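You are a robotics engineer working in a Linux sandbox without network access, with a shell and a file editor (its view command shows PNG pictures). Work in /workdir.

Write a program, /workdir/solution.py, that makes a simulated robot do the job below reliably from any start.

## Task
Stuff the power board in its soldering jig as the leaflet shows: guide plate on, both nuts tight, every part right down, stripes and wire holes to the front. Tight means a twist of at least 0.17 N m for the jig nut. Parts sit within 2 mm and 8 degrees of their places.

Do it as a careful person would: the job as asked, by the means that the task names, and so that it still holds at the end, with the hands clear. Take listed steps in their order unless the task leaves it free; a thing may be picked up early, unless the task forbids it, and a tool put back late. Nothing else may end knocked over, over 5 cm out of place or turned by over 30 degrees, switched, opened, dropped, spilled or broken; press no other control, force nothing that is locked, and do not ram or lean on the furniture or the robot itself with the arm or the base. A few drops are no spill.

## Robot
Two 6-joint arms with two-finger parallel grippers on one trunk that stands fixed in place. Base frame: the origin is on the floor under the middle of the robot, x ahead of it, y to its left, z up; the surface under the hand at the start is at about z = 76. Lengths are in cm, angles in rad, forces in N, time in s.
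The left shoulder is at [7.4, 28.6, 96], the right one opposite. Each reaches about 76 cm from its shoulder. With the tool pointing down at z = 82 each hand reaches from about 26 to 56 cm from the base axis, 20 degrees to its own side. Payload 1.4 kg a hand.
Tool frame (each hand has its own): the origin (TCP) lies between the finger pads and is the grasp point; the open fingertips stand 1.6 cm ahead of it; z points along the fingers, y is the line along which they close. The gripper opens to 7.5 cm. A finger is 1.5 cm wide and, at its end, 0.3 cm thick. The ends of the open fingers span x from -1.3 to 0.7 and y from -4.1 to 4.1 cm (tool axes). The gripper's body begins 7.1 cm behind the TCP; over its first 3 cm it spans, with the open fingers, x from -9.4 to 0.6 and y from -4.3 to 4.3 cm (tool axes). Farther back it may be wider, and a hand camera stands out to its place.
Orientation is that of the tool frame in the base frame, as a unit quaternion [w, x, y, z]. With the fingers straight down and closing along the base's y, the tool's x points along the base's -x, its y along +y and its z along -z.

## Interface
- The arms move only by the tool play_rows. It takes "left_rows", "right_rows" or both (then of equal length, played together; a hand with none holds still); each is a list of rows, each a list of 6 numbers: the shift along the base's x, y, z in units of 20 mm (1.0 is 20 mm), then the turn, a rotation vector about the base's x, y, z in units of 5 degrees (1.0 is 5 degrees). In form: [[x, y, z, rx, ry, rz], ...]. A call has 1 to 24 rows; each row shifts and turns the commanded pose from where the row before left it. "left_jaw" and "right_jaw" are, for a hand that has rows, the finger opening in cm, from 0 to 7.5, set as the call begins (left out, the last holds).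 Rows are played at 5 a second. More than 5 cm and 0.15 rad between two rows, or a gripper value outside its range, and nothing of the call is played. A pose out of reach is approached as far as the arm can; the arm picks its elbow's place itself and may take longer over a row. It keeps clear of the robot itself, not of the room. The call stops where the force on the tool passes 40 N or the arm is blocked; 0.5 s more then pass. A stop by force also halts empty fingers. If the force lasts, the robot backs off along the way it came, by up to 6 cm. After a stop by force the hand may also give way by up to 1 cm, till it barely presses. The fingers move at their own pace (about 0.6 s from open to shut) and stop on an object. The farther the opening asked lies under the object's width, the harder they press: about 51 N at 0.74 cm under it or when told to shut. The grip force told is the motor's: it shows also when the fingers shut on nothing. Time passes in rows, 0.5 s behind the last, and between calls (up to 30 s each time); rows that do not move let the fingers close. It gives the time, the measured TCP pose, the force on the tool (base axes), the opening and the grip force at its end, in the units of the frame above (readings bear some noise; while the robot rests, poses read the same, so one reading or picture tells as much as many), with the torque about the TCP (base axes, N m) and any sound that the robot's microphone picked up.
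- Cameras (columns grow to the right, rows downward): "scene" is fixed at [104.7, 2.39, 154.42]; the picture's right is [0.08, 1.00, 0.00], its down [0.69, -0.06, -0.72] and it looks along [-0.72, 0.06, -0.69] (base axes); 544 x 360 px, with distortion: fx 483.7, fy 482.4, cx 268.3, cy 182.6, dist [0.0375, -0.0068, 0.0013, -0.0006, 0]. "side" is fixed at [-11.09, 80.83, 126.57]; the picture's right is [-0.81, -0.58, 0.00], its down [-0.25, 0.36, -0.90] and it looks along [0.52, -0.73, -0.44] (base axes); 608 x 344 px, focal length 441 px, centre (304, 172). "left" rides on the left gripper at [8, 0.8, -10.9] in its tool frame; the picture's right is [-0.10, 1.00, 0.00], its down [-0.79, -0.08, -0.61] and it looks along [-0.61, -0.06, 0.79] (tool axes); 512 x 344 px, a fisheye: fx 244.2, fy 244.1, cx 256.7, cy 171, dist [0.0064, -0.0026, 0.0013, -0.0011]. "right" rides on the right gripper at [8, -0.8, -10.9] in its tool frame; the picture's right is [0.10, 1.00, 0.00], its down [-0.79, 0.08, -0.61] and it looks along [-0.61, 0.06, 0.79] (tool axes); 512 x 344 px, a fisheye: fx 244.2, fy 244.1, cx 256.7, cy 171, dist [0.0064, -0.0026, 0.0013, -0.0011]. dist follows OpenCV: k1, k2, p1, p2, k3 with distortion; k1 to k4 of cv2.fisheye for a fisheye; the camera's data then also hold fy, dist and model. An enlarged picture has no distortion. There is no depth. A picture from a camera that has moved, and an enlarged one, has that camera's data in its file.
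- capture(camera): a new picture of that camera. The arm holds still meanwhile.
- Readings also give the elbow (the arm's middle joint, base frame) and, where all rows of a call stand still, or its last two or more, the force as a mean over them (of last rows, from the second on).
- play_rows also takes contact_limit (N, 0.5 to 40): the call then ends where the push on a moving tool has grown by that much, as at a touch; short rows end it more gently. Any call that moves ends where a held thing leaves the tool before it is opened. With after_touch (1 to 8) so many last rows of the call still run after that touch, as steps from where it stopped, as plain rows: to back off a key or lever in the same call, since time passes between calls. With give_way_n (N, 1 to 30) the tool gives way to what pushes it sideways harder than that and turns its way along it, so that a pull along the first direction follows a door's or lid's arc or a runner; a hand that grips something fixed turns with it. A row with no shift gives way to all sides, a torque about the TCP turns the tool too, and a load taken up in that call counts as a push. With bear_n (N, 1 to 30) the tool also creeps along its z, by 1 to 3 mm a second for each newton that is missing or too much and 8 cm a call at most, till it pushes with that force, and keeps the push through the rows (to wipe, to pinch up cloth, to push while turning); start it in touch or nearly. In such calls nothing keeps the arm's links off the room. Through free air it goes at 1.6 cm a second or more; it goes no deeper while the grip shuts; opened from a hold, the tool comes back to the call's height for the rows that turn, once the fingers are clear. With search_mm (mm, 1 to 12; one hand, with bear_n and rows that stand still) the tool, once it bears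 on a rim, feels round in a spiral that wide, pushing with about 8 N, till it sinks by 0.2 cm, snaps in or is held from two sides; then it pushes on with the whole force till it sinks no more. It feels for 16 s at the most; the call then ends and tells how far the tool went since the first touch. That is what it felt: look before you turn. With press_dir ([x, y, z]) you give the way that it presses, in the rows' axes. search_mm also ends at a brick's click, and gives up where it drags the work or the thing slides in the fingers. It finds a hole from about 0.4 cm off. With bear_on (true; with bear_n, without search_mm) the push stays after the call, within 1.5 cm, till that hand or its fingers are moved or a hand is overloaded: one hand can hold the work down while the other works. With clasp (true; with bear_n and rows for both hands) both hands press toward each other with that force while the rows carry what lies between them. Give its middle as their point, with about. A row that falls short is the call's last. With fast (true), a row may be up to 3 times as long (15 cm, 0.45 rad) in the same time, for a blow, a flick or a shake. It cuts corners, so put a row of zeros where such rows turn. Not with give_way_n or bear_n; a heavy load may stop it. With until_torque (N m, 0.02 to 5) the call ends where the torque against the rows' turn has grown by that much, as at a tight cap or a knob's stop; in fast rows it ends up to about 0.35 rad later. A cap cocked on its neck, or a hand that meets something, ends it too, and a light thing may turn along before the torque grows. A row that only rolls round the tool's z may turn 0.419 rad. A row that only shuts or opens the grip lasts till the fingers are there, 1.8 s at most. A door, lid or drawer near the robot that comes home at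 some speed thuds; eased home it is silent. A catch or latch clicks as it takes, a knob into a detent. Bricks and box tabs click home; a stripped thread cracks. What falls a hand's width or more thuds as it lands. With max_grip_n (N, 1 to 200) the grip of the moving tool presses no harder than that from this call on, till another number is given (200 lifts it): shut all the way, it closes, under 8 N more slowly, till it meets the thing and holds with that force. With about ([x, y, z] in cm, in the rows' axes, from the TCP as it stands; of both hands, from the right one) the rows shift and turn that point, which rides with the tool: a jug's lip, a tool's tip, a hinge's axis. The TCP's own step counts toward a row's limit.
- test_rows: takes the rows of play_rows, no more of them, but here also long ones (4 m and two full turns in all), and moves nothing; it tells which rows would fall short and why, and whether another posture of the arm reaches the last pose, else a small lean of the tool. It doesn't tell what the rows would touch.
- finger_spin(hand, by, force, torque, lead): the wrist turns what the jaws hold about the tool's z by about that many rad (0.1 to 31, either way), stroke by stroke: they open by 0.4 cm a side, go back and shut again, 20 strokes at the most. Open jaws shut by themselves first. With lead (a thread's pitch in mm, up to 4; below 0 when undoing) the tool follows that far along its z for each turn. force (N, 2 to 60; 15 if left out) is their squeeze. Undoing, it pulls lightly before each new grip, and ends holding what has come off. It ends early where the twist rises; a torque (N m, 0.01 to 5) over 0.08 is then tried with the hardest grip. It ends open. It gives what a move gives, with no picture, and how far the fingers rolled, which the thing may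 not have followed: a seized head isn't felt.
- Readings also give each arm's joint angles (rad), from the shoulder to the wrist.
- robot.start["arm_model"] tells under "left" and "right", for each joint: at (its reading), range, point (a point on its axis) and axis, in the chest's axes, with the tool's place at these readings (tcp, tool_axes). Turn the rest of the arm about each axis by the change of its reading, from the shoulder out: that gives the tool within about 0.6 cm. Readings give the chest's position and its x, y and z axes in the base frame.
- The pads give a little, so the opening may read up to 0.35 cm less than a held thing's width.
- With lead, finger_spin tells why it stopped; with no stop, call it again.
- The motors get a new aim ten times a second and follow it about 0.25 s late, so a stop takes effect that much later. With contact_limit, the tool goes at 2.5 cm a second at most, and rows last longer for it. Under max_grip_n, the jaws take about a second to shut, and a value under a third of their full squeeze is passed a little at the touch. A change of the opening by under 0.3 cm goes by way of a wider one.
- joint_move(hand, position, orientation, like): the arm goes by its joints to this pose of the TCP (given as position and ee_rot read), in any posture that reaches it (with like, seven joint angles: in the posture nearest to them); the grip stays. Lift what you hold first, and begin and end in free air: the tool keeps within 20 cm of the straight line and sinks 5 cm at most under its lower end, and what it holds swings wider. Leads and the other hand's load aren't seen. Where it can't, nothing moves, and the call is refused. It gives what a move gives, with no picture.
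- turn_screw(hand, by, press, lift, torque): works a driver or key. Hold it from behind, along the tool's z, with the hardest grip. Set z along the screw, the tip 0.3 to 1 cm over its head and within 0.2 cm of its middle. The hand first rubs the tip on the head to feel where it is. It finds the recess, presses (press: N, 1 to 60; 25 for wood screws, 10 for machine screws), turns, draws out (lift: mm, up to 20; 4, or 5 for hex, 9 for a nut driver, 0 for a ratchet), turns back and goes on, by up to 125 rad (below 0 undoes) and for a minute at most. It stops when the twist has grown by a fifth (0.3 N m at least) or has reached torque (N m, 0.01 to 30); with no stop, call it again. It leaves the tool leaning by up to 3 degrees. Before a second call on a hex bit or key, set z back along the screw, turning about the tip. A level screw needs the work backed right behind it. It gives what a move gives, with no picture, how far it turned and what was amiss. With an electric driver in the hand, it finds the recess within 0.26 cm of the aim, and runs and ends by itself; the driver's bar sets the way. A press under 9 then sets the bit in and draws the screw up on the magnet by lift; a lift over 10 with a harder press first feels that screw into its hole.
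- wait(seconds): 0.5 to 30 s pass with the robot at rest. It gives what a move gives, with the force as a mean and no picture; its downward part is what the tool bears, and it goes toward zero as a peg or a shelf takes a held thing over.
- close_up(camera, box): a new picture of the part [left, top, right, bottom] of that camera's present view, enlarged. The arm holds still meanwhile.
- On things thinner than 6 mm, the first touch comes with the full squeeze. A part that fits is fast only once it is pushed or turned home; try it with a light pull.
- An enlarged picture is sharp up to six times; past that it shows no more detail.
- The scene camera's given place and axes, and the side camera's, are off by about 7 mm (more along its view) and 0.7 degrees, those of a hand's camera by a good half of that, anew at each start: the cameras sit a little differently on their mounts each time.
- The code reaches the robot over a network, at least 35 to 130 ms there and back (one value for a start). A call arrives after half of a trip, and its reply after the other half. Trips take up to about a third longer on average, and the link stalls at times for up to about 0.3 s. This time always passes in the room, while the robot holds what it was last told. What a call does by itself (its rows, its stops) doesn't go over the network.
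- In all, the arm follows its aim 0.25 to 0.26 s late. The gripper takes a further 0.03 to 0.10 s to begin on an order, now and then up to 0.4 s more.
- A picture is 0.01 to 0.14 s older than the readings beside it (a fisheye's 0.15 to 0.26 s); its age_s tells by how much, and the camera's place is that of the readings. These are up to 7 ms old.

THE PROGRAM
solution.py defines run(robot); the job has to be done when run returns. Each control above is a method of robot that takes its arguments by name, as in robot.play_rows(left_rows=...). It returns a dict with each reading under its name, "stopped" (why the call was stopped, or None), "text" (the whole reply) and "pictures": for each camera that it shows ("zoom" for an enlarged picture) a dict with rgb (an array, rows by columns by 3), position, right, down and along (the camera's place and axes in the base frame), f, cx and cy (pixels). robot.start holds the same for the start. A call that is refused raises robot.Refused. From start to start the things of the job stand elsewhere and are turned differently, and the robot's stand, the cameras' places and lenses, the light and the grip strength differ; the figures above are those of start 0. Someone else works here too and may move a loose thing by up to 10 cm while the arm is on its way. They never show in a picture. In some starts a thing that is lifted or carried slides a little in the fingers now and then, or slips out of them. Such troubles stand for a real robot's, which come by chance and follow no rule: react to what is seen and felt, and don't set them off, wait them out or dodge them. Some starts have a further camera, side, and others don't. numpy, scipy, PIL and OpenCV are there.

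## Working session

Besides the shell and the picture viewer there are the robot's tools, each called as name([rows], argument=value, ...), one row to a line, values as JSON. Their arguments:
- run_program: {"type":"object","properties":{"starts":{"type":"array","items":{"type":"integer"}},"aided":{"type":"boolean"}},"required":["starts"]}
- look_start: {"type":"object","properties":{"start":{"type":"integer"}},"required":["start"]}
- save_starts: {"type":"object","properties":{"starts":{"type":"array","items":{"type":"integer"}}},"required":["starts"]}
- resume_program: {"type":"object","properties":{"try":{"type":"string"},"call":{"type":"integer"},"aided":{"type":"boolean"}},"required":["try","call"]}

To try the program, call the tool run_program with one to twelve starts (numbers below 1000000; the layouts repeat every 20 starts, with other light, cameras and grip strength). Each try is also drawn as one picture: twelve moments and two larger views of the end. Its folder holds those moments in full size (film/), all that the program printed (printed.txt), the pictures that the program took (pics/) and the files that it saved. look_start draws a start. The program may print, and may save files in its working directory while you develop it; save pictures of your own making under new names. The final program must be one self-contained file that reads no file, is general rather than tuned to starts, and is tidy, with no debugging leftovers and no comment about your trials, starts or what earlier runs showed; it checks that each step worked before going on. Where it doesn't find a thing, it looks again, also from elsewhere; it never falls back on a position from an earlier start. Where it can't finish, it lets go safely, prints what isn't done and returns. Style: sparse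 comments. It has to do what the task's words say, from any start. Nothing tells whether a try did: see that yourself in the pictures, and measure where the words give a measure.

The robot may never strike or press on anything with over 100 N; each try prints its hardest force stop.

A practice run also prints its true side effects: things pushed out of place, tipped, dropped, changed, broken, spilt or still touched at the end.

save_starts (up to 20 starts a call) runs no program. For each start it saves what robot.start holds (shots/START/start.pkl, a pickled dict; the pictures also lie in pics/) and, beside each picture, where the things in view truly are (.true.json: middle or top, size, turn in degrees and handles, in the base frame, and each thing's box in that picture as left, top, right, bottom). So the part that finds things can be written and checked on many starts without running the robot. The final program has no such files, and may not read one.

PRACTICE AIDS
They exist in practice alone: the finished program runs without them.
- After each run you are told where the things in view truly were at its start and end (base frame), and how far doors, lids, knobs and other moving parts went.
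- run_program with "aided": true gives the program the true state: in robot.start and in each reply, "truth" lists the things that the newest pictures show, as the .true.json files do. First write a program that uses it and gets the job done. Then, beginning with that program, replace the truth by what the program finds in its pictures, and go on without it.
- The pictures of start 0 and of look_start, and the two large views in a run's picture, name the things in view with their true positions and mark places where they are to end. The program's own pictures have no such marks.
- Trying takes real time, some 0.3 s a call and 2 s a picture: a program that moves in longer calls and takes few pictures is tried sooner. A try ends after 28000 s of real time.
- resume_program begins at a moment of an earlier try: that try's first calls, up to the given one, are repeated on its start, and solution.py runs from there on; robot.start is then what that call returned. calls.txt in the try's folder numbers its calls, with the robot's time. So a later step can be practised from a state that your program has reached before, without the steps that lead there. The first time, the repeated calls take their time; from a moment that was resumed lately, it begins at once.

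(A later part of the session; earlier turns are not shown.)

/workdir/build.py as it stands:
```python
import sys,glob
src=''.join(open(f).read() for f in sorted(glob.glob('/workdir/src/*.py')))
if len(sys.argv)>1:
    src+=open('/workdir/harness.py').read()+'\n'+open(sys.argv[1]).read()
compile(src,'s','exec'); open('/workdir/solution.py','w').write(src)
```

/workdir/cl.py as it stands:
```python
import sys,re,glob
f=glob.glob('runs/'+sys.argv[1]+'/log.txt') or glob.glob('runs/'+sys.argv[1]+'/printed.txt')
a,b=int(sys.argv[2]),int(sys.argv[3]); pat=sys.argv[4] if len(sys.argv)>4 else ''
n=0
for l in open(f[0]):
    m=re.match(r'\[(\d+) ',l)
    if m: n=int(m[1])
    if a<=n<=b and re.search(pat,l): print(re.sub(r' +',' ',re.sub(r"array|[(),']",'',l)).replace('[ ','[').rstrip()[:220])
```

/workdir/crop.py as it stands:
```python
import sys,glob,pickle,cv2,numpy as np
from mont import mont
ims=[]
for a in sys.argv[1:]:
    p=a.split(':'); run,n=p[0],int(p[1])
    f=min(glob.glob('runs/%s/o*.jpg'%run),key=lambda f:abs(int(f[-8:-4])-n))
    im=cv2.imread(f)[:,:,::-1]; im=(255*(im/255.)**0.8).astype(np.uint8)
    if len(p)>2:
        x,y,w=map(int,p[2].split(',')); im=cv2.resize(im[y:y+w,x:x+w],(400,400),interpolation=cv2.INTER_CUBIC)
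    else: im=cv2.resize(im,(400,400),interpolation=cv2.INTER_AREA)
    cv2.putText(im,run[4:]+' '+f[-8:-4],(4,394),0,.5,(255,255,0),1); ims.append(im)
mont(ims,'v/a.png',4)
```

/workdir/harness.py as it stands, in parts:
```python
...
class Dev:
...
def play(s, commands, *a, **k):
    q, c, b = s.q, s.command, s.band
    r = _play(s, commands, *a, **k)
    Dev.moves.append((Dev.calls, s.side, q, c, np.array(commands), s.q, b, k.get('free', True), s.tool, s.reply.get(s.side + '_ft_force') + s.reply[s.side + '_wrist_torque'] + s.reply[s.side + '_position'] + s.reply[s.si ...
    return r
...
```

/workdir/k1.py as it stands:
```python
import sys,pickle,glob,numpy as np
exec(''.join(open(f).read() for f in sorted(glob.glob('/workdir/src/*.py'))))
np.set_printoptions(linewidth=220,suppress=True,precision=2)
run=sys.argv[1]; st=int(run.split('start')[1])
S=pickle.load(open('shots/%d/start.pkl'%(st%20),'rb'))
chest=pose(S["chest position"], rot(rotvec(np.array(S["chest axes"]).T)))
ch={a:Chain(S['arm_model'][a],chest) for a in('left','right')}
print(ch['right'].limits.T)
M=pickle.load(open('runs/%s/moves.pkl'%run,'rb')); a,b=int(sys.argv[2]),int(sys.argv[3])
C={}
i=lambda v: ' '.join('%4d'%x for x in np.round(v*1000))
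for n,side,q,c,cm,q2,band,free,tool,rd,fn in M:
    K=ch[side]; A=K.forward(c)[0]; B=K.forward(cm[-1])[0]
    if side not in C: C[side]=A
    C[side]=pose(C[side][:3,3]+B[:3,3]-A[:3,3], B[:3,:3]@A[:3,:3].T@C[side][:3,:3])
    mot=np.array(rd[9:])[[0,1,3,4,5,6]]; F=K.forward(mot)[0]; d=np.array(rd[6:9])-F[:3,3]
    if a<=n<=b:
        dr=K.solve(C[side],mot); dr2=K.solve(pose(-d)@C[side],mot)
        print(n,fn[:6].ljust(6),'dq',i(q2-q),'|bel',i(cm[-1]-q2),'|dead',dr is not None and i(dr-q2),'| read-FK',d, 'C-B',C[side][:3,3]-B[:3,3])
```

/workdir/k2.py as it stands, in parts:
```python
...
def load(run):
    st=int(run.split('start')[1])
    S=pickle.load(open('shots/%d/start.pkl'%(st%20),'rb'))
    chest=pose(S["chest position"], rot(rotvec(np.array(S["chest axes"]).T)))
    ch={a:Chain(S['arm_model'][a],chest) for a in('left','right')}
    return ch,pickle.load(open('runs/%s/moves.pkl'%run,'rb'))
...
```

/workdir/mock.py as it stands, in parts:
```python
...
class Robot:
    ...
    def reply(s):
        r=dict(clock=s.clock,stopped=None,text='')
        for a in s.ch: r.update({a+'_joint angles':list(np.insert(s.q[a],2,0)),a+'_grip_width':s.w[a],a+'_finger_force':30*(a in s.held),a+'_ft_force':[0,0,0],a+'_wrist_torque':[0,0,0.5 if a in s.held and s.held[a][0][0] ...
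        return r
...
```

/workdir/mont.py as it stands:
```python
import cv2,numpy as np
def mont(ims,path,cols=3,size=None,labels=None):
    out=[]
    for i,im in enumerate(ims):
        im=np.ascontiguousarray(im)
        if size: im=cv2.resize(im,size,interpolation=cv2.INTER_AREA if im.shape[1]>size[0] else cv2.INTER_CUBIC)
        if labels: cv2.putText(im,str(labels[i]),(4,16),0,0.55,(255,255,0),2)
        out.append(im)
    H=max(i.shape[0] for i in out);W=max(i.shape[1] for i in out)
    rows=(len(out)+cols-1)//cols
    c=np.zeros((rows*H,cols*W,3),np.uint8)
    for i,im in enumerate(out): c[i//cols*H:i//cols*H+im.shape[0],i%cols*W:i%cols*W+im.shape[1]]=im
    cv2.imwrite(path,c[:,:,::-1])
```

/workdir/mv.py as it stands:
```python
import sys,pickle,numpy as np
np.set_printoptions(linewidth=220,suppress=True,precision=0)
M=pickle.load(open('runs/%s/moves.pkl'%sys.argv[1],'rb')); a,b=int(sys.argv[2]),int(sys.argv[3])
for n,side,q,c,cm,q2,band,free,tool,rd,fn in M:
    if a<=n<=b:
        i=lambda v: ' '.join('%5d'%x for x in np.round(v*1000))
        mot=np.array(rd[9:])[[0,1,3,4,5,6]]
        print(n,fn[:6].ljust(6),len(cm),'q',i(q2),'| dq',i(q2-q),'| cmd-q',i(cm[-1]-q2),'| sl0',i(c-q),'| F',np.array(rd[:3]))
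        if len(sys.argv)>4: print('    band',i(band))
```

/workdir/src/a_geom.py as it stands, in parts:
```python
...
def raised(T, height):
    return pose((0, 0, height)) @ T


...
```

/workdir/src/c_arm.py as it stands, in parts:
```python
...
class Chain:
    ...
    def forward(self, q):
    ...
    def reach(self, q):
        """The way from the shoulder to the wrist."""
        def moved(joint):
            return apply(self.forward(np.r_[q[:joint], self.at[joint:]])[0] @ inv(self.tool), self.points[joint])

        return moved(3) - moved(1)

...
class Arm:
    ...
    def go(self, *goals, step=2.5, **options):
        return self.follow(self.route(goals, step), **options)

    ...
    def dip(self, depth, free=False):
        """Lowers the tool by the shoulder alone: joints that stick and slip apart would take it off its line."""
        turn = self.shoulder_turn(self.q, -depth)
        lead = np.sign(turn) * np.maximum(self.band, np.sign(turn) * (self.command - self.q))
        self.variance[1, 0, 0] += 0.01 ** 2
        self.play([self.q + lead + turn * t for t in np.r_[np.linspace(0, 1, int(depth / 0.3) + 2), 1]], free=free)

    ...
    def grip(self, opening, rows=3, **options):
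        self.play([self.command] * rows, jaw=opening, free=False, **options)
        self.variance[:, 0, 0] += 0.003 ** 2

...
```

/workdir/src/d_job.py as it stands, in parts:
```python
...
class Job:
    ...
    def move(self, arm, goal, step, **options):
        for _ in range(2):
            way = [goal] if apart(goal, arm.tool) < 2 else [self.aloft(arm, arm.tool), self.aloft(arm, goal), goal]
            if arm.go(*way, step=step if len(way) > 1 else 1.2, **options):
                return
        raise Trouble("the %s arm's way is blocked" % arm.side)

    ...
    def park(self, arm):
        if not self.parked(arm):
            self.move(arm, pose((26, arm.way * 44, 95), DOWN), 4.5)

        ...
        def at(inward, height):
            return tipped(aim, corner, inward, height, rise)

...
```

View /workdir/v/a.png

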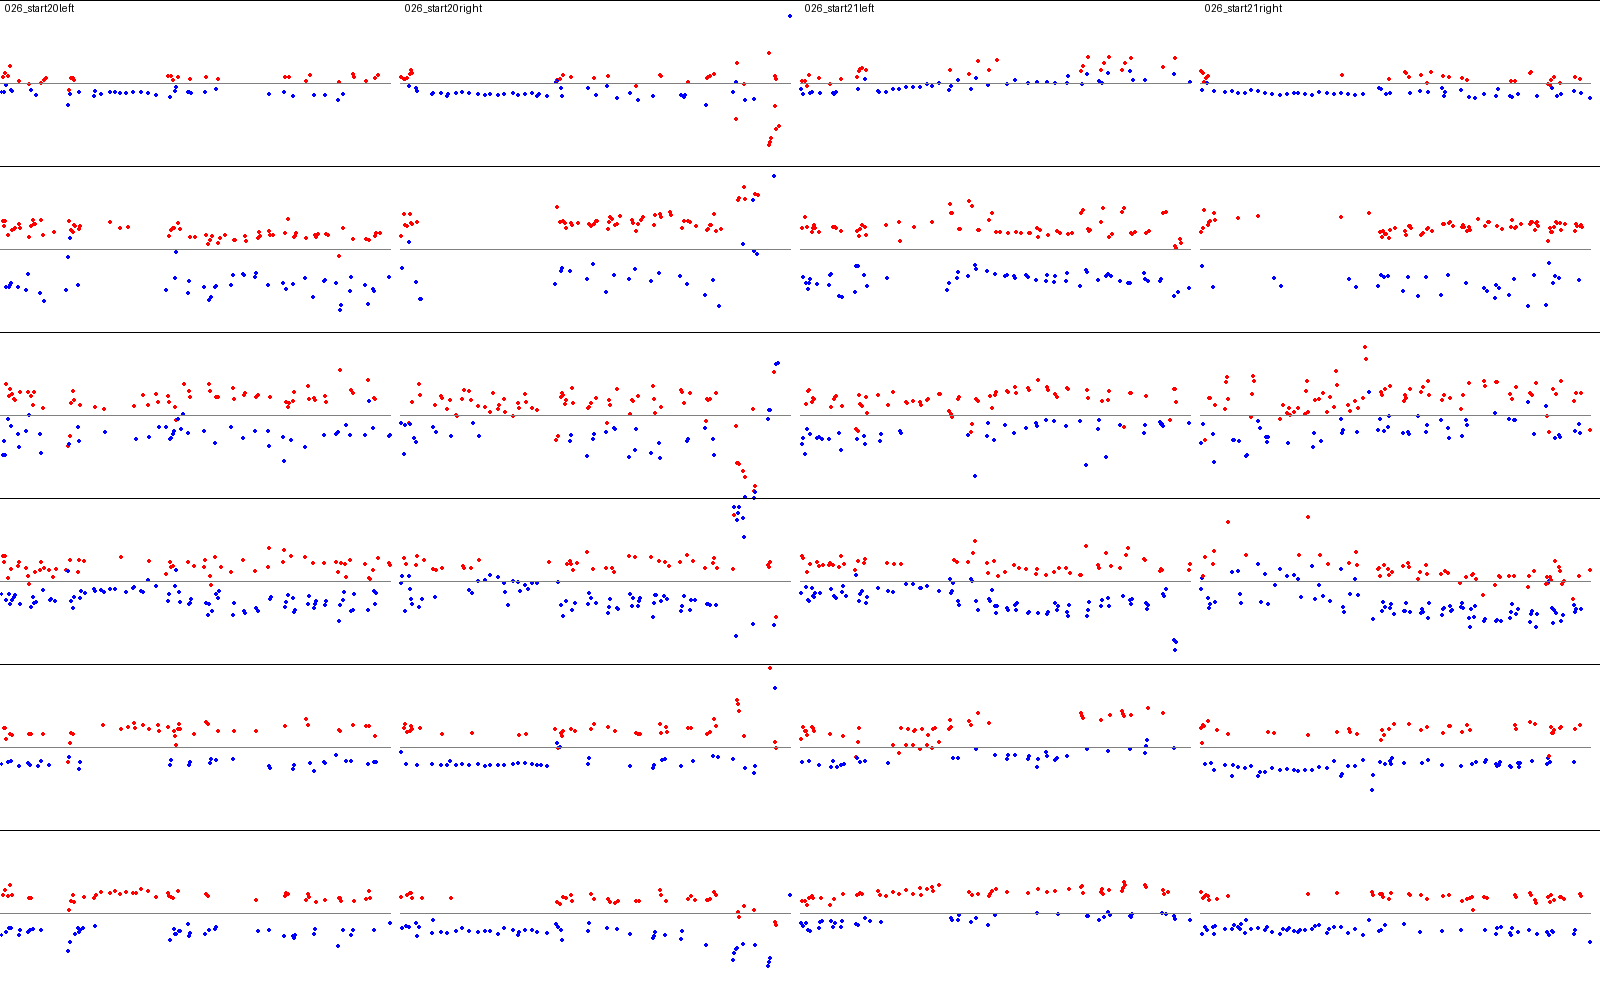

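```bash
cd /workdir && python k1.py 026_start20 728 770 | cut -c1-170;  python mv.py 026_start20 728 748 | cut -c1-60; cat runs/026_start20/calls.txt | sed -n '731,740p'
```

```text
[[-2.58 -1.54  0.03 -1.54  0.03 -2.06]
 [ 3.02  2.06  3.05  1.54  3.11  2.06]]
728 grip   dq    0    0    0   13    0    0 |bel    0   20   18    5  -17   10 |dead   -1   12   17    7  -18    8 | read-FK [-0.02 -0.02 -0.02] C-B [ 0.13 -0.02  0.31]
729 follow dq    0  -85  -23  110    0    0 |bel   -1  -22  -18   16  -16    9 |dead   -2  -28  -21   18  -18    8 | read-FK [-0.05  0.04 -0.01] C-B [ 0.13 -0.02  0.31]
731 follow dq -1025 -199 -523 1602 -404 -882 |bel    5   12   -6    6   16  -11 |dead    4   10  -20   16   10  -10 | read-FK [-0.02 -0.04 -0.02] C-B [ 0.13 -0.02  0.35]
732 follow dq  926  553   14 -1322  228  746 |bel   16   28   12  -13   15   25 |dead    5   19   16  -23   13   13 | read-FK [0.03 0.02 0.04] C-B [ 0.34 -0.46  0.42]
734 follow dq    8   19   11  -30    1    7 |bel   11   27   18  -17   14   19 |dead    6   20   15  -23   12   13 | read-FK [0.01 0.01 0.01] C-B [ 0.37 -0.12  0.46]
736 follow dq    7   42    8  -47   18   23 |bel   11   30   19  -19   17   18 |dead    7   24   16  -24   15   14 | read-FK [-0.01  0.09  0.  ] C-B [ 0.32 -0.01  0.42]
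737 settle dq    0    4    0   -1   -3    0 |bel    5   28   10   -9  -16    9 |dead    3   24    6  -13  -17    6 | read-FK [0.01 0.1  0.07] C-B [0.28 0.01 0.33]
738 grip   dq    0    0    0   -2   -3    0 |bel    5   27   10   -7  -13    9 |dead    3   24    6  -11  -14    6 | read-FK [0.01 0.04 0.05] C-B [0.27 0.01 0.29]
739 follow dq    0 -148  -85  233   -6    0 |bel    3  -30  -19   22   -8    7 |dead    1  -31  -24   18   -9    5 | read-FK [-0.    0.05 -0.01] C-B [0.27 0.01 0.29]
741 follow dq  515  441 -655  181  384  394 |bel   11   38  -37   28   21   27 |dead    9   35  -40   23   28   21 | read-FK [-0.02  0.01 -0.03] C-B [ 0.26 -0.08  0.36]
743 follow dq    2   71   26 -105   10   16 |bel    9   20   32  -26   10   16 |dead    9   18   22  -24   21   18 | read-FK [-0.03  0.02 -0.  ] C-B [0.28 0.06 0.52]
744 settle dq    0    0    0   16    0    0 |bel    4  -43   12   12  -22    8 |dead    4  -52    7   13  -14   10 | read-FK [-0.06  0.04  0.  ] C-B [0.21 0.07 0.73]
745 settle dq    0   -1   -3    0  -10    0 |bel    2  -52    9  -26  -18    4 |dead    2  -60    2  -28  -10    7 | read-FK [-0.    0.04 -0.01] C-B [0.25 0.11 0.78]
746 settle dq    0  -10   -2    0    0    0 |bel    1  -50    7  -30   19    2 |dead    1  -57   -1  -32   26    4 | read-FK [-0.    0.01  0.03] C-B [0.24 0.12 0.77]
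748 dip    dq    0    8    0   -2    0    0 |bel    0   38    0    2    0    0 |dead    0   20    0   -3    7    2 | read-FK [-0.03  0.07  0.05] C-B [0.27 0.17 1.17]
749 dip    dq    0    0    0    0    0    0 |bel    0   40    0    0    0    0 |dead    0   23    0   -5    7    2 | read-FK [-0.02  0.06  0.03] C-B [0.26 0.15 1.06]
750 dip    dq    0    3    0    0    0    0 |bel    0   40    0    0    0    0 |dead    0   23    1   -5    7    2 | read-FK [0.   0.04 0.  ] C-B [0.26 0.15 1.06]
751 creep  dq    0   16    0  -25    0    0 |bel    0   41    0  -22   -1    0 |dead    0   27    1  -27    6    2 | read-FK [-0.01 -0.02 -0.05] C-B [0.23 0.11 0.87]
752 creep  dq    0    0    0   17    7    0 |bel   -7   11   14   98   34  -36 |dead   -8   -4   17   92   40  -35 | read-FK [ 0.02 -0.04  0.02] C-B [0.23 0.11 0.87]
753 follow dq  -22  171 -426  456  -71   40 |bel  -12   47    2   85  -33    0 |dead  -12   30    7   80  -25    5 | read-FK [-0.02 -0.01 -0.05] C-B [0.23 0.11 0.87]
754 creep  dq    0    4   -2    0    0    2 |bel    1   75   23   26  -32    2 |dead    1   56   32   20  -25    7 | read-FK [-0.01  0.01 -0.01] C-B [0.23 0.11 0.87]
755 follow dq    0    0    0    0    0    0 |bel    1   39   20   19  -16    2 |dead    1   23   25   14   -8    7 | read-FK [-0.04  0.   -0.03] C-B [0.23 0.11 0.87]
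756 grip   dq    0    0    0    0    0    0 |bel    1   39   20   19  -16    2 |dead    1   23   25   14   -8    7 | read-FK [-0.02 -0.03  0.01] C-B [0.23 0.11 0.87]
757 follow dq    1  -96   98  -71    3    0 |bel   -1   33 -173  168  -19    2 |dead   -1   25 -184  170  -12    6 | read-FK [-0.01  0.03  0.04] C-B [0.23 0.11 0.87]
759 follow dq -428 -314   53  830 -576 -184 |bel  -12   85   50  -34  -15  -66 |dead   -9  104 -154  132  -12  -47 | read-FK [0.01 0.03 0.04] C-B [0.48 0.41 4.23]
761 follow dq -180 -159  241  -40    0 -215 |bel    1   29   45  -75   17  -16 |dead    2   46 -100   74   25  -40 | read-FK [ 0.03 -0.01  0.06] C-B [-0.12 -0.21  3.02]
763 follow dq  -77  281 -378   82    0  -83 |bel   -2   80  -22   25   19  -14 |dead    1  130 -221  155   25  -36 | read-FK [ 0.02 -0.04  0.01] C-B [0.77 0.04 2.58]
765 follow dq    8 -319  933 -1146   87  -86 |bel    9   41   24  -25   33  -17 |dead   20   51  -48   61   47  -35 | read-FK [0.03 0.03 0.09] C-B [0.45 0.28 1.04]
767 follow dq    3   27   22  -54   24    6 |bel    7   42   21  -17   14   17 |dead   18   49  -48   68   43    1 | read-FK [0.02 0.05 0.01] C-B [0.48 0.03 1.02]
769 follow dq    0   40   13  -44    6    5 |bel  -11   34   18  -15    7   13 |dead   -1   51  -49   74   36   -4 | read-FK [-0.04  0.07 -0.05] C-B [ 0.25 -0.04  0.46]
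770 settle dq    0    2    1    0   -1    0 |bel   -5   35    9   -9  -17  -21 |dead    5   53  -58   80   11  -40 | read-FK [0.06 0.01 0.04] C-B [ 0.19 -0.01  0.36]
728 grip   3 q   508   399  2372  -516  1994   370 | dq     
729 follow 5 q   508   314  2350  -406  1994   370 | dq     
731 follow 12 q  -517   115  1826  1196  1590  -513 | dq -10
732 follow 17 q   369   478  2011  -135  1802   246 | dq   9
734 follow 2 q   377   497  2022  -165  1803   252 | dq     
736 follow 4 q   384   539  2030  -212  1821   276 | dq     
737 settle 2 q   384   543  2030  -213  1818   276 | dq     
738 grip   3 q   384   543  2030  -215  1815   276 | dq     
739 follow 6 q   384   395  1946    18  1809   276 | dq     
741 follow 12 q   899   836  1290   199  2193   670 | dq   5
743 follow 5 q   901   907  1316    94  2203   686 | dq     
744 settle 2 q   901   907  1316   110  2203   686 | dq     
745 settle 2 q   901   906  1314   110  2193   686 | dq     
746 settle 2 q   901   896  1312   110  2193   686 | dq     
748 dip    4 q   901   904  1312   108  2193   686 | dq     
731 1161.0 s play_rows
732 1165.0 s play_rows
733 1165.1 s close_up
734 1166.5 s play_rows
735 1166.6 s close_up
736 1168.4 s play_rows
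737 1169.4 s play_rows
738 1170.8 s play_rows
739 1172.6 s play_rows
740 1172.7 s close_up
```

```bash
cd /workdir && python cl.py 026_start20 752 760; python - <<'E'
import pickle,numpy as np
np.set_printoptions(linewidth=220,suppress=True,precision=2)
M=pickle.load(open('/workdir/runs/026_start20/moves.pkl','rb'))
for m in M:
    if 753<=m[0]<=759 or 815<=m[0]<=821: print(m[0],m[-1],m[8][:3,3],m[8][:3,2],np.array(m[9][:9]),(m[5]*1000).astype(int))
    if m[0] in (757,819): print((m[4]*1000).astype(int))
E
sed -n '755,759p' runs/026_start20/calls.txt; python crop.py 026_start20:758 026_start20:820 026_start20:822 026_start20:747
```

```text
[752 1190s] held_off [-0.1 0.15 -0.04 -0.42 -0.93 -0.12]
[752 1190s] creep [-0.1 0.15 -0.04 -0.42 -0.93 -0.12] F [1.5 4. -0.6]
[753 1192s] bear 2 F [-6.7 -10.5 1.2] Tz 0.08 None
[754 1194s] held_off [0.01 -0.04 0.06 0.03 -0.19 -0.64]
[754 1194s] creep [0.01 -0.04 0.06 0.03 -0.19 -0.64] F [0.2 0.2 8.1]
[754 1194s] held_off [0.01 -0.04 -0.14 0.03 -0.19 -0.64]
[754 1194s] held_off [0.01 -0.04 -0.14 0.03 -0.19 -0.64]
[754 1194s] held_off [0.01 -0.04 -0.14 0.03 -0.19 -0.64]
[754 1194s] lower_in np.True_ 14 False
[755 1195s] go right [49.9 12.42 82.19] miss [0. 0. 0. 0. 0. 0.]
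[756 1196s] grip 3.38 3.35 0.0
[757 1198s] go right [49.9 12.42 84.69] miss [-0.07 -0.18 -0.38 -3.06 2.49 -0.01]
[758 1198s] observe right [-0.06 -0. -0.17 -0.05 0.13 -0. ] 73
[758 1198s] anchor True
[758 1198s] sunkfit ring choke [0.06 -0.17 0.13 -0. -0. 0.05] 0.76 29
[758 1198s] seen_down True 1
[758 1198s] STEP transformer -7.2 4.0
[758 1198s] take_stock 0
[758 1198s] TROUBLE no arm reaches both a transformer and its window
[758 1198s] take_stock 0
[758 1198s] TROUBLE no arm reaches both a transformer and its window
[758 1198s] take_stock 0
[758 1198s] TROUBLE no arm reaches both a transformer and its window
[758 1198s] take_stock 0
[758 1198s] TROUBLE no arm reaches both a transformer and its window
[758 1198s] take_stock 0
[758 1198s] TROUBLE no arm reaches both a transformer and its window
[758 1198s] take_stock 0
[758 1198s] TROUBLE no arm reaches both a transformer and its window
[758 1198s] FAILED transformer no arm reaches both a transformer and its window
[758 1198s] STEP large capacitor 3.0 4.5
[759 1206s] go right [44. -10. 90.5] miss [-0.41 -0.63 -3.79 -1.96 3.4 2.52]
[760 1206s] observe right [-0.06 -0.08 0.12 0.01 -0.01 0.09] 189
[760 1206s] anchor True
753 follow [49.9  12.42 82.35] [ 0.71  0.04 -0.71] [ -6.7  -10.5    1.2   -0.02  -0.18   0.08  49.7   12.62  82.94] [ 879 1093  885  556 2128  725]
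754 creep [49.9  12.42 82.19] [ 0.7   0.04 -0.71] [ 0.2   0.2   8.1   0.    0.11  0.07 49.57 12.85 82.84] [ 879 1097  883  556 2128  727]
755 follow [49.9  12.42 82.19] [ 0.7   0.04 -0.71] [ 2.1   3.6   4.9   0.    0.11  0.07 49.61 12.86 82.97] [ 879 1097  883  556 2128  727]
756 grip [49.9  12.42 82.19] [ 0.7   0.04 -0.71] [ 0.9   2.    0.8  -0.02  0.03  0.01 49.65 12.85 83.13] [ 879 1097  883  556 2128  727]
757 follow [49.97 12.6  85.06] [ 0.73  0.07 -0.67] [ 0.9   0.1  -4.4   0.1  -0.04  0.05 49.62 13.   85.95] [ 880 1002  981  485 2132  727]
[[ 879 1051  851  593 2113  729]
 [ 879 1045  838  612 2113  729]
 [ 879 1040  823  632 2112  729]
 [ 878 1035  808  653 2112  729]
 [ 878 1035  808  653 2112  729]]
759 follow [44.41 -9.37 94.29] [ 0.06  0.03 -1.  ] [-8.3  -2.6  -1.6  -0.03 -0.1  -0.08 43.2  -9.23 94.44] [ 452  688 1034 1315 1555  543]
815 follow [50.51  2.97 82.57] [ 0.39  0.03 -0.92] [-8.7  -8.5  -1.8   0.21 -0.09 -0.01 49.83  3.25 82.98] [ 669 1034  878  864 1793  615]
816 creep [50.52  2.97 82.43] [ 0.39  0.03 -0.92] [-5.7  -5.    6.7  -0.06 -0.03  0.02 49.98  3.36 82.87] [ 669 1037  878  862 1793  615]
817 follow [50.56  3.01 82.49] [ 0.39  0.03 -0.92] [ 2.5   2.3   6.9  -0.08  0.    0.   49.98  3.37 82.97] [ 669 1037  876  862 1793  615]
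818 grip [50.56  3.01 82.49] [ 0.39  0.03 -0.92] [ 3.2   1.7   1.4  -0.02  0.01  0.   50.08  3.3  83.11] [ 669 1037  876  862 1793  615]
819 follow [50.11  2.59 81.41] [ 0.39  0.03 -0.92] [-5.9  -5.4  -1.7   0.05 -0.08  0.01 49.53  2.91 81.93] [ 669 1016  960  804 1793  615]
[[ 669  996  838  903 1780  618]
 [ 669  993  819  925 1780  617]
 [ 668  991  799  947 1780  617]
 [ 668  989  777  971 1780  617]
 [ 668  989  777  971 1780  617]]
821 follow [49.98  2.51 83.64] [ 0.38  0.02 -0.92] [ 0.4  -0.1  -4.6   0.05 -0.07  0.04 49.4   2.77 84.25] [ 669 1002  896  891 1793  615]
755 1194.7 s play_rows
756 1196.1 s play_rows
757 1197.9 s play_rows
758 1198.0 s close_up
759 1206.5 s play_rows
```

View /workdir/v/a.png

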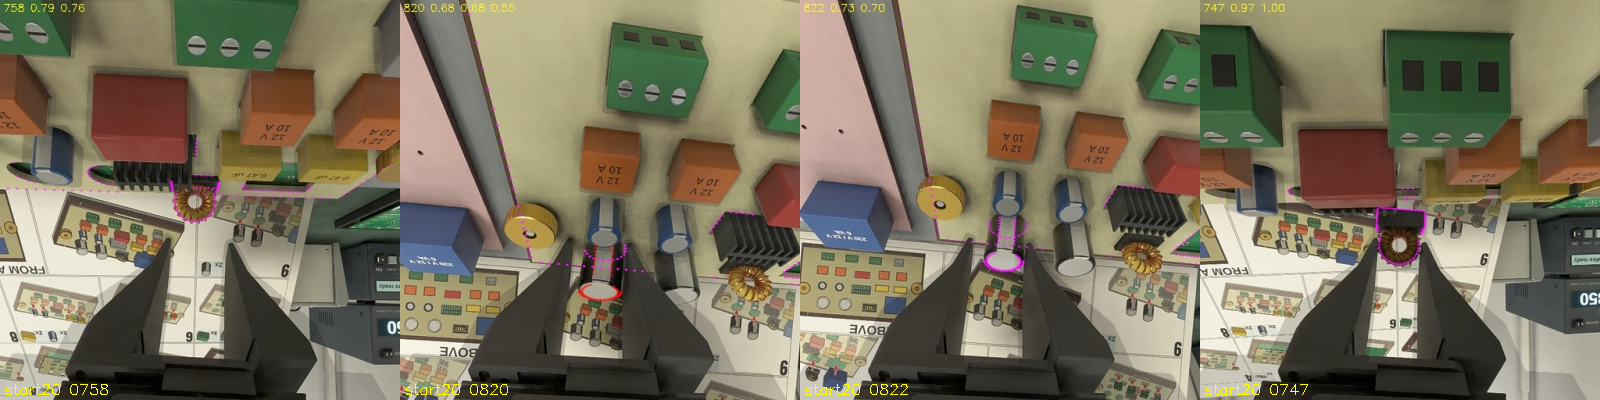

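```bash
cd /workdir && cat > k3.py <<'E'
from k2 import *
rows=[]
for d in sorted(glob.glob('runs/02[3-6]_*/moves.pkl')):
    run=d.split('/')[1]; ch,M=load(run)
    for m in M:
        n,s,q,c,cm,q2=m[:6]
        if cm[:,2].min()<0.87: rows.append((cm[:,2].min(),cm[-1,2],q2[2],run,n,s,q2,m[-1] if isinstance(m[-1],str) else ''))
K=ch['right']; span=norm(K.points[2]-K.points[1])+norm(K.points[3]-K.points[2])
for e in np.arange(0.5,1.5,0.05): q=K.at.copy(); q[2]=e; print('%.2f %.4f %.1f'%(e,norm(K.reach(q))/span,norm(K.reach(q))),end=' | ')
print(len(rows))
for r in sorted(rows,key=lambda r:r[0])[:110]: print('%.3f %.3f %.3f'%r[:3],'***' if r[2]-r[1]>0.07 else '   ',r[3],r[4],r[5],(r[6]*1000).astype(int),r[7])
E
python k3.py
```

```text
0.50 0.9916 51.2 | 0.55 0.9880 51.0 | 0.60 0.9839 50.8 | 0.65 0.9791 50.5 | 0.70 0.9737 50.3 | 0.75 0.9677 50.0 | 0.80 0.9611 49.6 | 0.85 0.9539 49.2 | 0.90 0.9461 48.8 | 0.95 0.9377 48.4 | 1.00 0.9287 47.9 | 1.05 0.9192 47.4 | 1.10 0.9090 46.9 | 1.15 0.8984 46.4 | 1.20 0.8871 45.8 | 1.25 0.8753 45.2 | 1.30 0.8629 44.5 | 1.35 0.8500 43.9 | 1.40 0.8366 43.2 | 1.45 0.8226 42.5 | 1564
0.421 0.590 0.365     024_start4 246 right [ 638 1288  365 1527 1929 1451] follow
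0.422 0.422 0.473     025_start12 525 right [  523  1252   473  1384  1007 -1932] settle
0.449 0.449 0.604 *** 025_start12 526 right [  513  1191   603  1285   990 -1842] settle
0.455 0.602 0.389     024_start4 247 right [ 638 1278  388 1513 1931 1453] follow
0.506 0.506 0.478     024_start3 418 right [  630  1250   478  1409  1376 -1463] grip
0.512 0.512 0.512     024_start3 417 right [  630  1234   512  1402  1377 -1540] settle
0.523 0.523 0.566     025_start0 511 right [ 679 1102  566 1035 1666  686] follow
0.524 0.524 0.302     025_start12 670 right [ 679 1225  302 1535 2009 1330] follow
0.528 1.197 1.173     025_start3 453 right [ 887  862 1173  284 2191  742] follow
0.533 0.533 0.554     024_start3 416 right [  633  1215   554  1407  1393 -1542] settle
0.549 1.914 1.885     024_start7 361 right [  40  431 1884  614 1543    9] follow
0.554 0.554 0.555     025_start9 200 right [ 646 1119  555 1184 1533  704] follow
0.555 0.555 0.576     024_start12 320 right [ 589 1123  576 1241 1531 -116] follow
0.555 1.998 1.988     024_start7 581 left [ 296  356 1987  127 1691  267] follow
0.557 0.557 0.573     024_start3 415 right [  638  1205   573  1398  1407 -1542] settle
0.563 2.087 2.057     026_start21 864 left [ 322  344 2056    6 1758  234] follow
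0.566 1.932 1.913     024_start5 343 right [  33  412 1913  609 1522   25] follow
0.581 1.903 1.913     024_start7 571 right [-524   47 1912 1198 1562 -517] follow
0.582 0.582 0.349     024_start4 245 right [ 634 1318  349 1563 1919 1447] follow
0.591 0.591 0.665 *** 025_start10 468 left [ 996 1086  665  816 2255  830] follow
0.598 1.872 1.867     024_start6 359 right [  62  463 1866  640 1601   35] follow
0.599 2.314 2.288     024_start1 453 left [ 455  182 2287  -83 1831  355] follow
0.600 1.026 1.068     025_start10 84 right [ 277  733 1067 1339 1578  264] follow
0.601 2.375 2.368     024_start6 504 left [ 476  278 2367 -437 1964  342] follow
0.602 0.614 0.597     025_start5 480 right [ 652 1163  597  963 1676  660] creep
0.602 1.739 1.719     024_start5 402 right [  28  561 1718  603 1540   25] follow
0.602 1.718 1.671     024_start6 649 right [ 200  482 1671  422 1684  164] follow
0.602 0.602 0.407     024_start4 248 right [ 639 1274  407 1511 1931 1453] grip
0.604 0.604 0.636     024_start5 341 right [ 734 1110  636 1208 1651  716] follow
0.607 1.929 1.942     024_start6 550 right [-545   32 1941 1189 1597 -538] follow
0.609 0.609 0.608     025_start5 479 right [ 661 1163  608  963 1627  672] creep
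0.613 0.727 0.700     025_start9 202 right [ 638 1119  699 1065 1522  707] follow
0.617 0.664 0.632     024_start1 897 right [ 836 1215  632  774 2034  713] follow
0.618 0.671 1.125 *** 024_start4 249 right [  562   929  1124   930  1173 -1510] follow
0.619 1.940 1.917     025_start6 99 left [ 476  334 1917  492 1772  470] follow
0.621 0.621 0.622     025_start3 462 right [ 865 1164  622  754 2112  770] follow
0.622 0.622 0.680     024_start4 72 right [ 955 1018  679 1101 1967  805] follow
0.622 0.738 0.726     025_start3 449 right [ 867 1154  725  687 2123  779] follow
0.623 1.931 1.921     024_start6 450 right [-540   39 1920 1215 1595 -528] follow
0.623 2.103 2.077     025_start13 367 left [ 321  314 2076   -7 1765  309] follow
0.624 0.705 0.694     025_start0 513 right [ 668 1112  693  907 1666  690] follow
0.625 0.625 0.634     024_start7 579 left [ 784 1123  634  896 2016  678] follow
0.625 0.625 0.608     025_start5 476 right [ 661 1140  608  958 1632  672] settle
0.625 0.653 0.637     024_start7 83 right [ 868 1047  637 1379 1725 1179] follow
0.626 1.832 1.790     025_start4 103 right [-514  133 1789 1246 1564 -550] follow
0.626 0.626 0.650     024_start6 502 left [ 983 1173  650  823 2332  831] follow
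0.626 1.791 1.774     026_start21 728 right [  38  527 1774  553 1547   68] follow
0.626 1.825 1.891     025_start3 102 right [-484  114 1891 1103 1615 -531] follow
0.627 0.627 0.622     025_start5 475 right [ 661 1144  622  965 1629  672] settle
0.629 0.637 0.622     025_start13 495 right [ 682 1133  622  957 1775  611] creep
0.629 0.742 0.735     025_start15 657 right [ 857 1161  735  707 2133  789] follow
0.630 0.630 0.670     024_start5 74 right [ 768  962  670 1383 1666  751] follow
0.630 0.743 0.746     025_start15 645 right [ 858 1154  746  711 2126  796] follow
0.631 1.895 1.852     024_start15 84 right [-524   63 1851 1253 1562 -407] follow
0.632 0.632 0.275     025_start12 668 right [ 676 1294  274 1474 2006 1329] follow
0.632 0.632 0.272     025_start12 669 right [ 676 1296  271 1500 2009 1330] grip
0.632 0.632 0.622     025_start5 473 right [ 661 1129  622  973 1638  681] settle
0.632 0.703 0.717     025_start5 85 right [ 656 1013  716 1243 1555  164] follow
0.632 0.632 0.632     025_start13 494 right [ 695 1128  632  905 1693  631] creep
0.634 0.634 0.677     025_start13 531 right [ 729 1109  676  904 1794  618] settle
0.634 0.634 0.634     024_start12 346 right [  622  1128   634  1334  1385 -1528] grip
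0.635 2.338 2.301     024_start1 524 left [ 462  154 2301  -95 1828  358] follow
0.635 0.635 0.643     024_start7 81 right [ 649 1055  643 1269 1564  122] follow
0.635 0.635 0.609     025_start5 477 right [ 661 1140  608  971 1636  672] settle
0.635 0.635 0.682     025_start0 541 right [ 671 1118  681  914 1662  669] settle
0.636 1.823 1.838     024_start3 115 right [-479  105 1837 1140 1576 -517] follow
0.636 0.636 0.646     025_start13 527 right [ 729 1105  646  917 1791  613] settle
0.637 0.637 0.627     025_start5 472 right [ 661 1133  627  951 1638  681] settle
0.637 1.796 1.772     024_start7 407 right [  40  520 1772  537 1554    9] follow
0.637 1.762 1.743     024_start1 664 right [  33  526 1742  572 1534   37] follow
0.638 0.750 0.755     025_start15 633 right [ 860 1152  754  713 2135  801] follow
0.638 1.851 1.834     025_start9 326 left [ 310  412 1833  277 1716  283] follow
0.640 0.640 0.644     025_start0 610 right [ 752 1112  644  927 1892  663] follow
0.640 0.640 0.672     025_start13 540 right [ 784 1110  672  906 1950  625] follow
0.640 0.640 0.646     025_start13 528 right [ 729 1107  646  919 1791  613] settle
0.640 0.640 0.627     025_start3 431 right [ 867 1157  627  754 2112  770] follow
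0.640 0.640 0.693     024_start7 634 right [ 742 1102  693  919 1890  657] follow
0.640 0.640 0.640     025_start0 539 right [ 671 1116  639  929 1662  669] settle
0.641 0.641 0.632     025_start5 471 right [ 661 1145  632  971 1638  681] settle
0.641 0.641 0.672     025_start0 532 right [ 671 1097  672  920 1667  690] follow
0.641 0.641 0.639     025_start0 538 right [ 671 1114  639  929 1662  669] settle
0.642 1.749 1.728     024_start6 424 right [  57  533 1727  582 1585   35] follow
0.642 0.684 0.633     025_start12 107 right [ 964 1049  632 1107 1960  845] follow
0.643 0.643 0.644     024_start1 451 left [1006 1119  644 1011 2133  843] follow
0.644 0.644 0.629     025_start6 77 right [ 976 1060  629 1128 2039  878] follow
0.644 0.737 0.677     025_start6 79 right [ 657 1009  676 1254 1601  159] follow
0.644 0.644 0.667     025_start15 83 right [ 885 1030  667 1364 1817 1309] follow
0.644 0.754 0.735     025_start15 607 right [ 861 1161  734  727 2138  807] follow
0.644 0.644 0.627     026_start21 862 left [ 795 1135  627  877 2082  613] follow
0.645 0.645 0.689     024_start7 359 right [ 743 1114  688 1186 1695  695] follow
0.646 0.646 0.712     024_start6 85 right [ 908 1008  712 1348 1863 1240] follow
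0.646 0.646 0.637     024_start4 70 right [ 763  971  637 1398 1681  744] follow
0.646 0.646 0.613     024_start15 82 right [ 882 1053  613 1395 1837 1301] follow
0.646 0.646 0.648     025_start5 83 right [ 960 1028  648 1125 1936  906] follow
0.647 0.647 0.872 *** 025_start0 622 right [ 753 1014  871  760 1896  670] follow
0.647 1.716 1.705     024_start7 636 right [  31  547 1704  427 1550   -4] follow
0.647 1.837 1.825     024_start4 78 right [-517  142 1824 1214 1569 -556] follow
0.647 0.647 0.685     024_start5 76 right [ 960 1018  685 1105 1941  912] follow
0.647 0.647 0.660     025_start3 421 right [ 870 1157  660  737 2128  772] follow
0.648 2.016 2.014     025_start13 354 right [-568  -62 2013 1163 1595 -604] follow
0.648 1.890 1.899     025_start15 85 right [-531   68 1899 1210 1597 -419] follow
0.649 0.649 0.632     025_start5 470 right [ 661 1112  632  953 1630  681] settle
0.650 1.947 1.935     024_start1 194 left [-503   11 1934 1240 1576 -491] follow
0.651 1.101 1.080     025_start9 310 right [ 258  698 1079 1358 1545  316] follow
0.651 1.045 1.087     025_start0 80 right [ 441  780 1086 1273 1559  487] follow
0.651 1.973 1.988     024_start5 431 right [-590   -2 1987 1154 1538 -561] follow
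0.651 0.813 0.838     025_start12 109 right [ 663  964  837 1107 1590  115] follow
0.652 2.233 2.212     024_start6 156 left [ 532  189 2212  111 1876  477] follow
0.652 0.652 0.593     025_start12 543 right [  516  1194   592  1289  1089 -1939] settle
0.652 0.652 0.691     025_start7 78 right [ 873 1016  691 1348 1734 1177] follow
```

```bash
cd /workdir && cat > k4.py <<'E'
from k2 import *
i=lambda v: ' '.join('%5d'%x for x in np.round(v*1000))
for d in sorted(glob.glob('runs/02[3-6]_*/moves.pkl')):
    run=d.split('/')[1]; ch,M=load(run); log=open('runs/%s/log.txt'%run).read() if glob.glob('runs/%s/log.txt'%run) else ''
    for k,m in enumerate(M):
        n,s,q,c,cm,q2=m[:6]
        if m[7] and abs(cm[-1,2]-q2[2])>0.085 and abs(M[k-1][4][-1,2]-M[k-1][5][2])<0.085:
            print(run,n,s[0],M[k-1][-1] if isinstance(M[k-1][-1],str) else '',m[-1] if isinstance(m[-1],str) else '',len(cm),'q',i(q),'want',i(cm[-1]-q),'got',i(q2-q),np.array(m[9][:3]), 'STOP' if ('[%d '%n in log and any(l.startswith('[%d '%n) and 'stopped' in l for l in log.split('\n'))) else '')
E
python k4.py
```

```text
023_start0 14 l follow follow 9 q   575   794   942  1394  1565   567 want   459   317  -269  -270   421   421 got   462   251  -175  -325   406   397 [-6.3 12.3 -1.9] 
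024_start3 405 r grip follow 14 q   609  1039   819  1048  1573   -31 want    27    41    49   116  -215 -1526 got     2    57   -61   202  -235 -1595 [2.3 0.8 2.8] 
025_start0 392 r grip follow 4 q   742  1080   828   920  1803   686 want     0   -44  -100   109   -17     8 got     0   -87    87   -36     0     0 [ 0.4  0.8 -4.4] 
025_start0 622 r grip follow 4 q   753  1110   760   830  1897   670 want     0   -38  -113   114   -16     3 got     0   -96   112   -70     0     0 [-0.7 -0.7 -4.1] 
025_start10 82 r follow follow 10 q   635   962   768  1172  1544   136 want   254    73   -81   185   234  1077 got   242    80  -186   239   258  1059 [ -8.3 -11.2  -2.8] 
025_start12 526 r settle settle 2 q   523  1252   474  1384  1008 -1932 want   -26    10   -25   130    85   170 got   -10   -61   130   -98   -17    90 [12.6 12.   0.7] 
025_start3 100 r follow follow 10 q   666  1014   725  1207  1577   108 want   209    14   -30   123   131  1073 got   200    43  -119   155   123  1059 [-2.8 -5.4 -0.6] 
025_start5 306 l grip follow 16 q   777  1123   670   850  2055   682 want -1283  -982  1157   413  -487 -1187 got     0     0     0     4     0     0 [-1.2  0.6 -0.2] STOP
026_start20 757 r grip follow 5 q   879  1098   884   556  2129   728 want     0   -62   -75    97   -16     2 got     1   -96    98   -71     3     0 [ 0.9  0.1 -4.4] 
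026_start20 796 r grip follow 5 q   759  1047   890   728  1905   668 want     0   -53   -92   106   -16     2 got     0  -106   119   -81     0     0 [-0.4  0.  -3.8] 
026_start20 819 r grip follow 5 q   669  1038   876   862  1793   615 want     0   -48   -99   109   -13     2 got     0   -22    84   -58     0     0 [-5.9 -5.4 -1.7] STOP
```

```bash
cd /workdir && cat > x5.py <<'E'
def script(job):
    arm = job.right
    i = lambda v: ' '.join('%5d' % x for x in np.round(v * 1000))
    job.park(job.left)
    def text(): return [l for l in arm.reply['text'].split('\n') if not l.startswith(('left_', 'right_', 'chest', 'clock', 'left j', 'right j'))]
    for q0, sl in (([879, 1097, 883, 556, 2128, 727], [0, 39, 20, 19, -16, 2]), ([669, 1038, 876, 862, 1793, 615], [0, 37, 20, 6, -13, 3])):
        q0, sl = np.array(q0) / 1000, np.array(sl) / 1000
        T = arm.chain.forward(q0)[0]
        for variant in range(4):
            job.move(arm, raised(T, 1.5), 3.0)
            job.move(arm, raised(T, 0.7), 3.0)
            arm.play([q0 + sl] * 3, free=False, jaw=2.8)
            if variant != 1: arm.grip(3.4)
            q = arm.q
            if variant == 2:
                arm.play(list(np.linspace(arm.command, arm.q - sl * [0, 1, 1, -1, 0, 0], 6)[1:]), free=False)
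            if variant == 3:
                arm.dip(-0.1 + 0.2); arm.play(list(arm.q + np.outer(np.linspace(0.03, 0.075, 4), [0, -1, 0, 0, 0, 0])))
            else:
                arm.go(raised(arm.tool, 2.5), step=0.8)
            print(variant, 'q', i(q), 'want', i(Dev.moves[-1][4][-1] - q), 'got', i(arm.q - q), text())
E
python build.py x5.py
```

```text
(no output)
```

run_program(starts=[20,21])

```text
start 20: the program ran to its end; ended at 64 s after 44 calls; force stops 0; side effects: none; picture: runs/027_start20/film.png
truly, at the start (base frame, cm): bare power board middle [45.2, 30.5, 79.0], turned 0.0 degrees; guide plate middle [45.2, 45.5, 78.9], turned 0.0 degrees; transformer middle [52.4, -8.4, 78.8], turned -90.0 degrees; ring choke middle [52.4, -15.2, 78.9], turned -90.0 degrees; large capacitor middle [52.4, -21.6, 79.0], turned -90.0 degrees; large capacitor middle [52.4, -27.6, 79.0], turned -90.0 degrees; small capacitor middle [47.2, -21.6, 78.5], turned -90.0 degrees; small capacitor middle [47.2, -27.6, 78.5], turned -90.0 degrees; film capacitor middle [47.0, -8.4, 78.3], turned -90.0 degrees; film capacitor middle [47.0, -14.8, 78.3], turned -90.0 degrees; relay middle [42.2, -8.4, 78.3], turned -90.0 degrees; relay middle [42.2, -14.8, 78.3], turned -90.0 degrees; relay middle [42.2, -21.6, 78.3], turned -90.0 degrees; relay middle [42.2, -27.6, 78.3], turned -90.0 degrees; three-way terminal middle [37.6, -14.8, 78.3], turned -90.0 degrees; three-way terminal middle [37.6, -21.6, 78.3], turned -90.0 degrees
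truly, at the end (base frame, cm): bare power board middle [45.2, 30.5, 79.0], turned 0.0 degrees; guide plate middle [45.2, 45.5, 78.9], turned 0.0 degrees; transformer middle [52.4, -8.4, 78.8], turned -90.0 degrees; ring choke middle [52.4, -15.2, 78.9], turned -90.0 degrees; large capacitor middle [52.4, -21.6, 79.0], turned -90.0 degrees; large capacitor middle [52.4, -27.6, 79.0], turned -90.0 degrees; small capacitor middle [47.2, -21.6, 78.5], turned -90.0 degrees; small capacitor middle [47.2, -27.6, 78.5], turned -90.0 degrees; film capacitor middle [47.0, -8.4, 78.3], turned -90.0 degrees; film capacitor middle [47.0, -14.8, 78.3], turned -90.0 degrees; relay middle [42.2, -8.4, 78.3], turned -90.0 degrees; relay middle [42.2, -14.8, 78.3], turned -90.0 degrees; relay middle [42.2, -21.6, 78.3], turned -90.0 degrees; relay middle [42.2, -27.6, 78.3], turned -90.0 degrees; three-way terminal middle [37.6, -14.8, 78.3], turned -90.0 degrees; three-way terminal middle [37.6, -21.6, 78.3], turned -90.0 degrees
0 q   878  1106   866   582  2128   732 want     1   -54   -80    98   -16    -4 got     0    -4   -84    80     0     0 []
1 q   878  1080   913   565  2128   728 want     1   -57   -76    95   -16     1 got     0   -29   -53    73     0     0 []
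2 q   878  1085   927   563  2128   728 want     0   -62   -82   100     0     0 got     0   -18   -78    87     0     0 []
3 q   878  1096   890   579  2128   728 want     0   -73     2    -2     0     0 got     0   -52     5    -4     0     0 []
0 q   674  1054   885   876  1792   615 want    -5   -51   -90   104   -12     3 got     0   -24   -23    65     0     0 []
1 q   666  1043   878   881  1792   615 want     3   -47   -98   110   -12     2 got     0    -6   -93   100     0     0 []
2 q   667  1042   897   872  1792   615 want     0   -49  -115   109     0     0 got     0    -7  -124   102     0     0 []
3 q   667  1045   876   874  1792   615 want     0   -66     0    -2     0     0 got     0   -27     0    -2     0     0 []
[44 64s] END wall 71

start 21: the program ran to its end; ended at 60 s after 43 calls; force stops 0; side effects: none; picture: runs/027_start21/film.png
truly, at the start (base frame, cm): bare power board middle [45.2, 30.5, 79.0], turned 0.0 degrees; guide plate middle [45.2, 45.5, 78.9], turned 0.0 degrees; transformer middle [52.4, -8.4, 78.8], turned -90.0 degrees; ring choke middle [52.4, -15.2, 78.9], turned -90.0 degrees; large capacitor middle [52.4, -21.6, 79.0], turned -90.0 degrees; large capacitor middle [52.4, -27.6, 79.0], turned -90.0 degrees; small capacitor middle [47.2, -21.6, 78.5], turned -90.0 degrees; small capacitor middle [47.2, -27.6, 78.5], turned -90.0 degrees; film capacitor middle [47.0, -8.4, 78.3], turned -90.0 degrees; film capacitor middle [47.0, -14.8, 78.3], turned -90.0 degrees; relay middle [42.2, -8.4, 78.3], turned -90.0 degrees; relay middle [42.2, -14.8, 78.3], turned -90.0 degrees; relay middle [42.2, -21.6, 78.3], turned -90.0 degrees; relay middle [42.2, -27.6, 78.3], turned -90.0 degrees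; three-way terminal middle [37.6, -14.8, 78.3], turned -90.0 degrees; three-way terminal middle [37.6, -21.6, 78.3], turned -90.0 degrees
truly, at the end (base frame, cm): bare power board middle [45.2, 30.5, 79.0], turned 0.0 degrees; guide plate middle [45.2, 45.5, 78.9], turned 0.0 degrees; transformer middle [52.4, -8.4, 78.8], turned -90.0 degrees; ring choke middle [52.4, -15.2, 78.9], turned -90.0 degrees; large capacitor middle [52.4, -21.6, 79.0], turned -90.0 degrees; large capacitor middle [52.4, -27.6, 79.0], turned -90.0 degrees; small capacitor middle [47.2, -21.6, 78.5], turned -90.0 degrees; small capacitor middle [47.2, -27.6, 78.5], turned -90.0 degrees; film capacitor middle [47.0, -8.4, 78.3], turned -90.0 degrees; film capacitor middle [47.0, -14.8, 78.3], turned -90.0 degrees; relay middle [42.2, -8.4, 78.3], turned -90.0 degrees; relay middle [42.2, -14.8, 78.3], turned -90.0 degrees; relay middle [42.2, -21.6, 78.3], turned -90.0 degrees; relay middle [42.2, -27.6, 78.3], turned -90.0 degrees; three-way terminal middle [37.6, -14.8, 78.3], turned -90.0 degrees; three-way terminal middle [37.6, -21.6, 78.3], turned -90.0 degrees
0 q   880  1099   897   570  2128   728 want    -1   -57   -74    96   -16     1 got     0   -29   -39    48     0     0 []
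1 q   880  1096   895   568  2128   728 want    -1   -56   -76   100   -16     1 got     0   -26   -46    73     0     0 []
2 q   880  1094   893   581  2128   728 want     0   -51  -115   116     0     0 got     0    -8   -99    93     0     0 []
3 q   880  1106   890   575  2128   728 want     0   -66     0     0     0     0 got     0   -32     0     0     0     0 []
0 q   670  1036   886   879  1792   613 want    -1   -45  -100   113   -12     4 got     0   -13   -87    95     0     0 []
1 q   670  1035   881   876  1792   613 want    -1   -44  -101   113   -12     4 got     0    -7   -87    95     0     0 []
2 q   670  1047   874   874  1792   613 want     0   -41  -129   118     0     0 got     0    -3  -124   106     0     0 []
3 q   670  1038   883   881  1790   613 want     0   -75     2     0     0     0 got     0   -36     2     0     0     0 []
[43 60s] END wall 66
```

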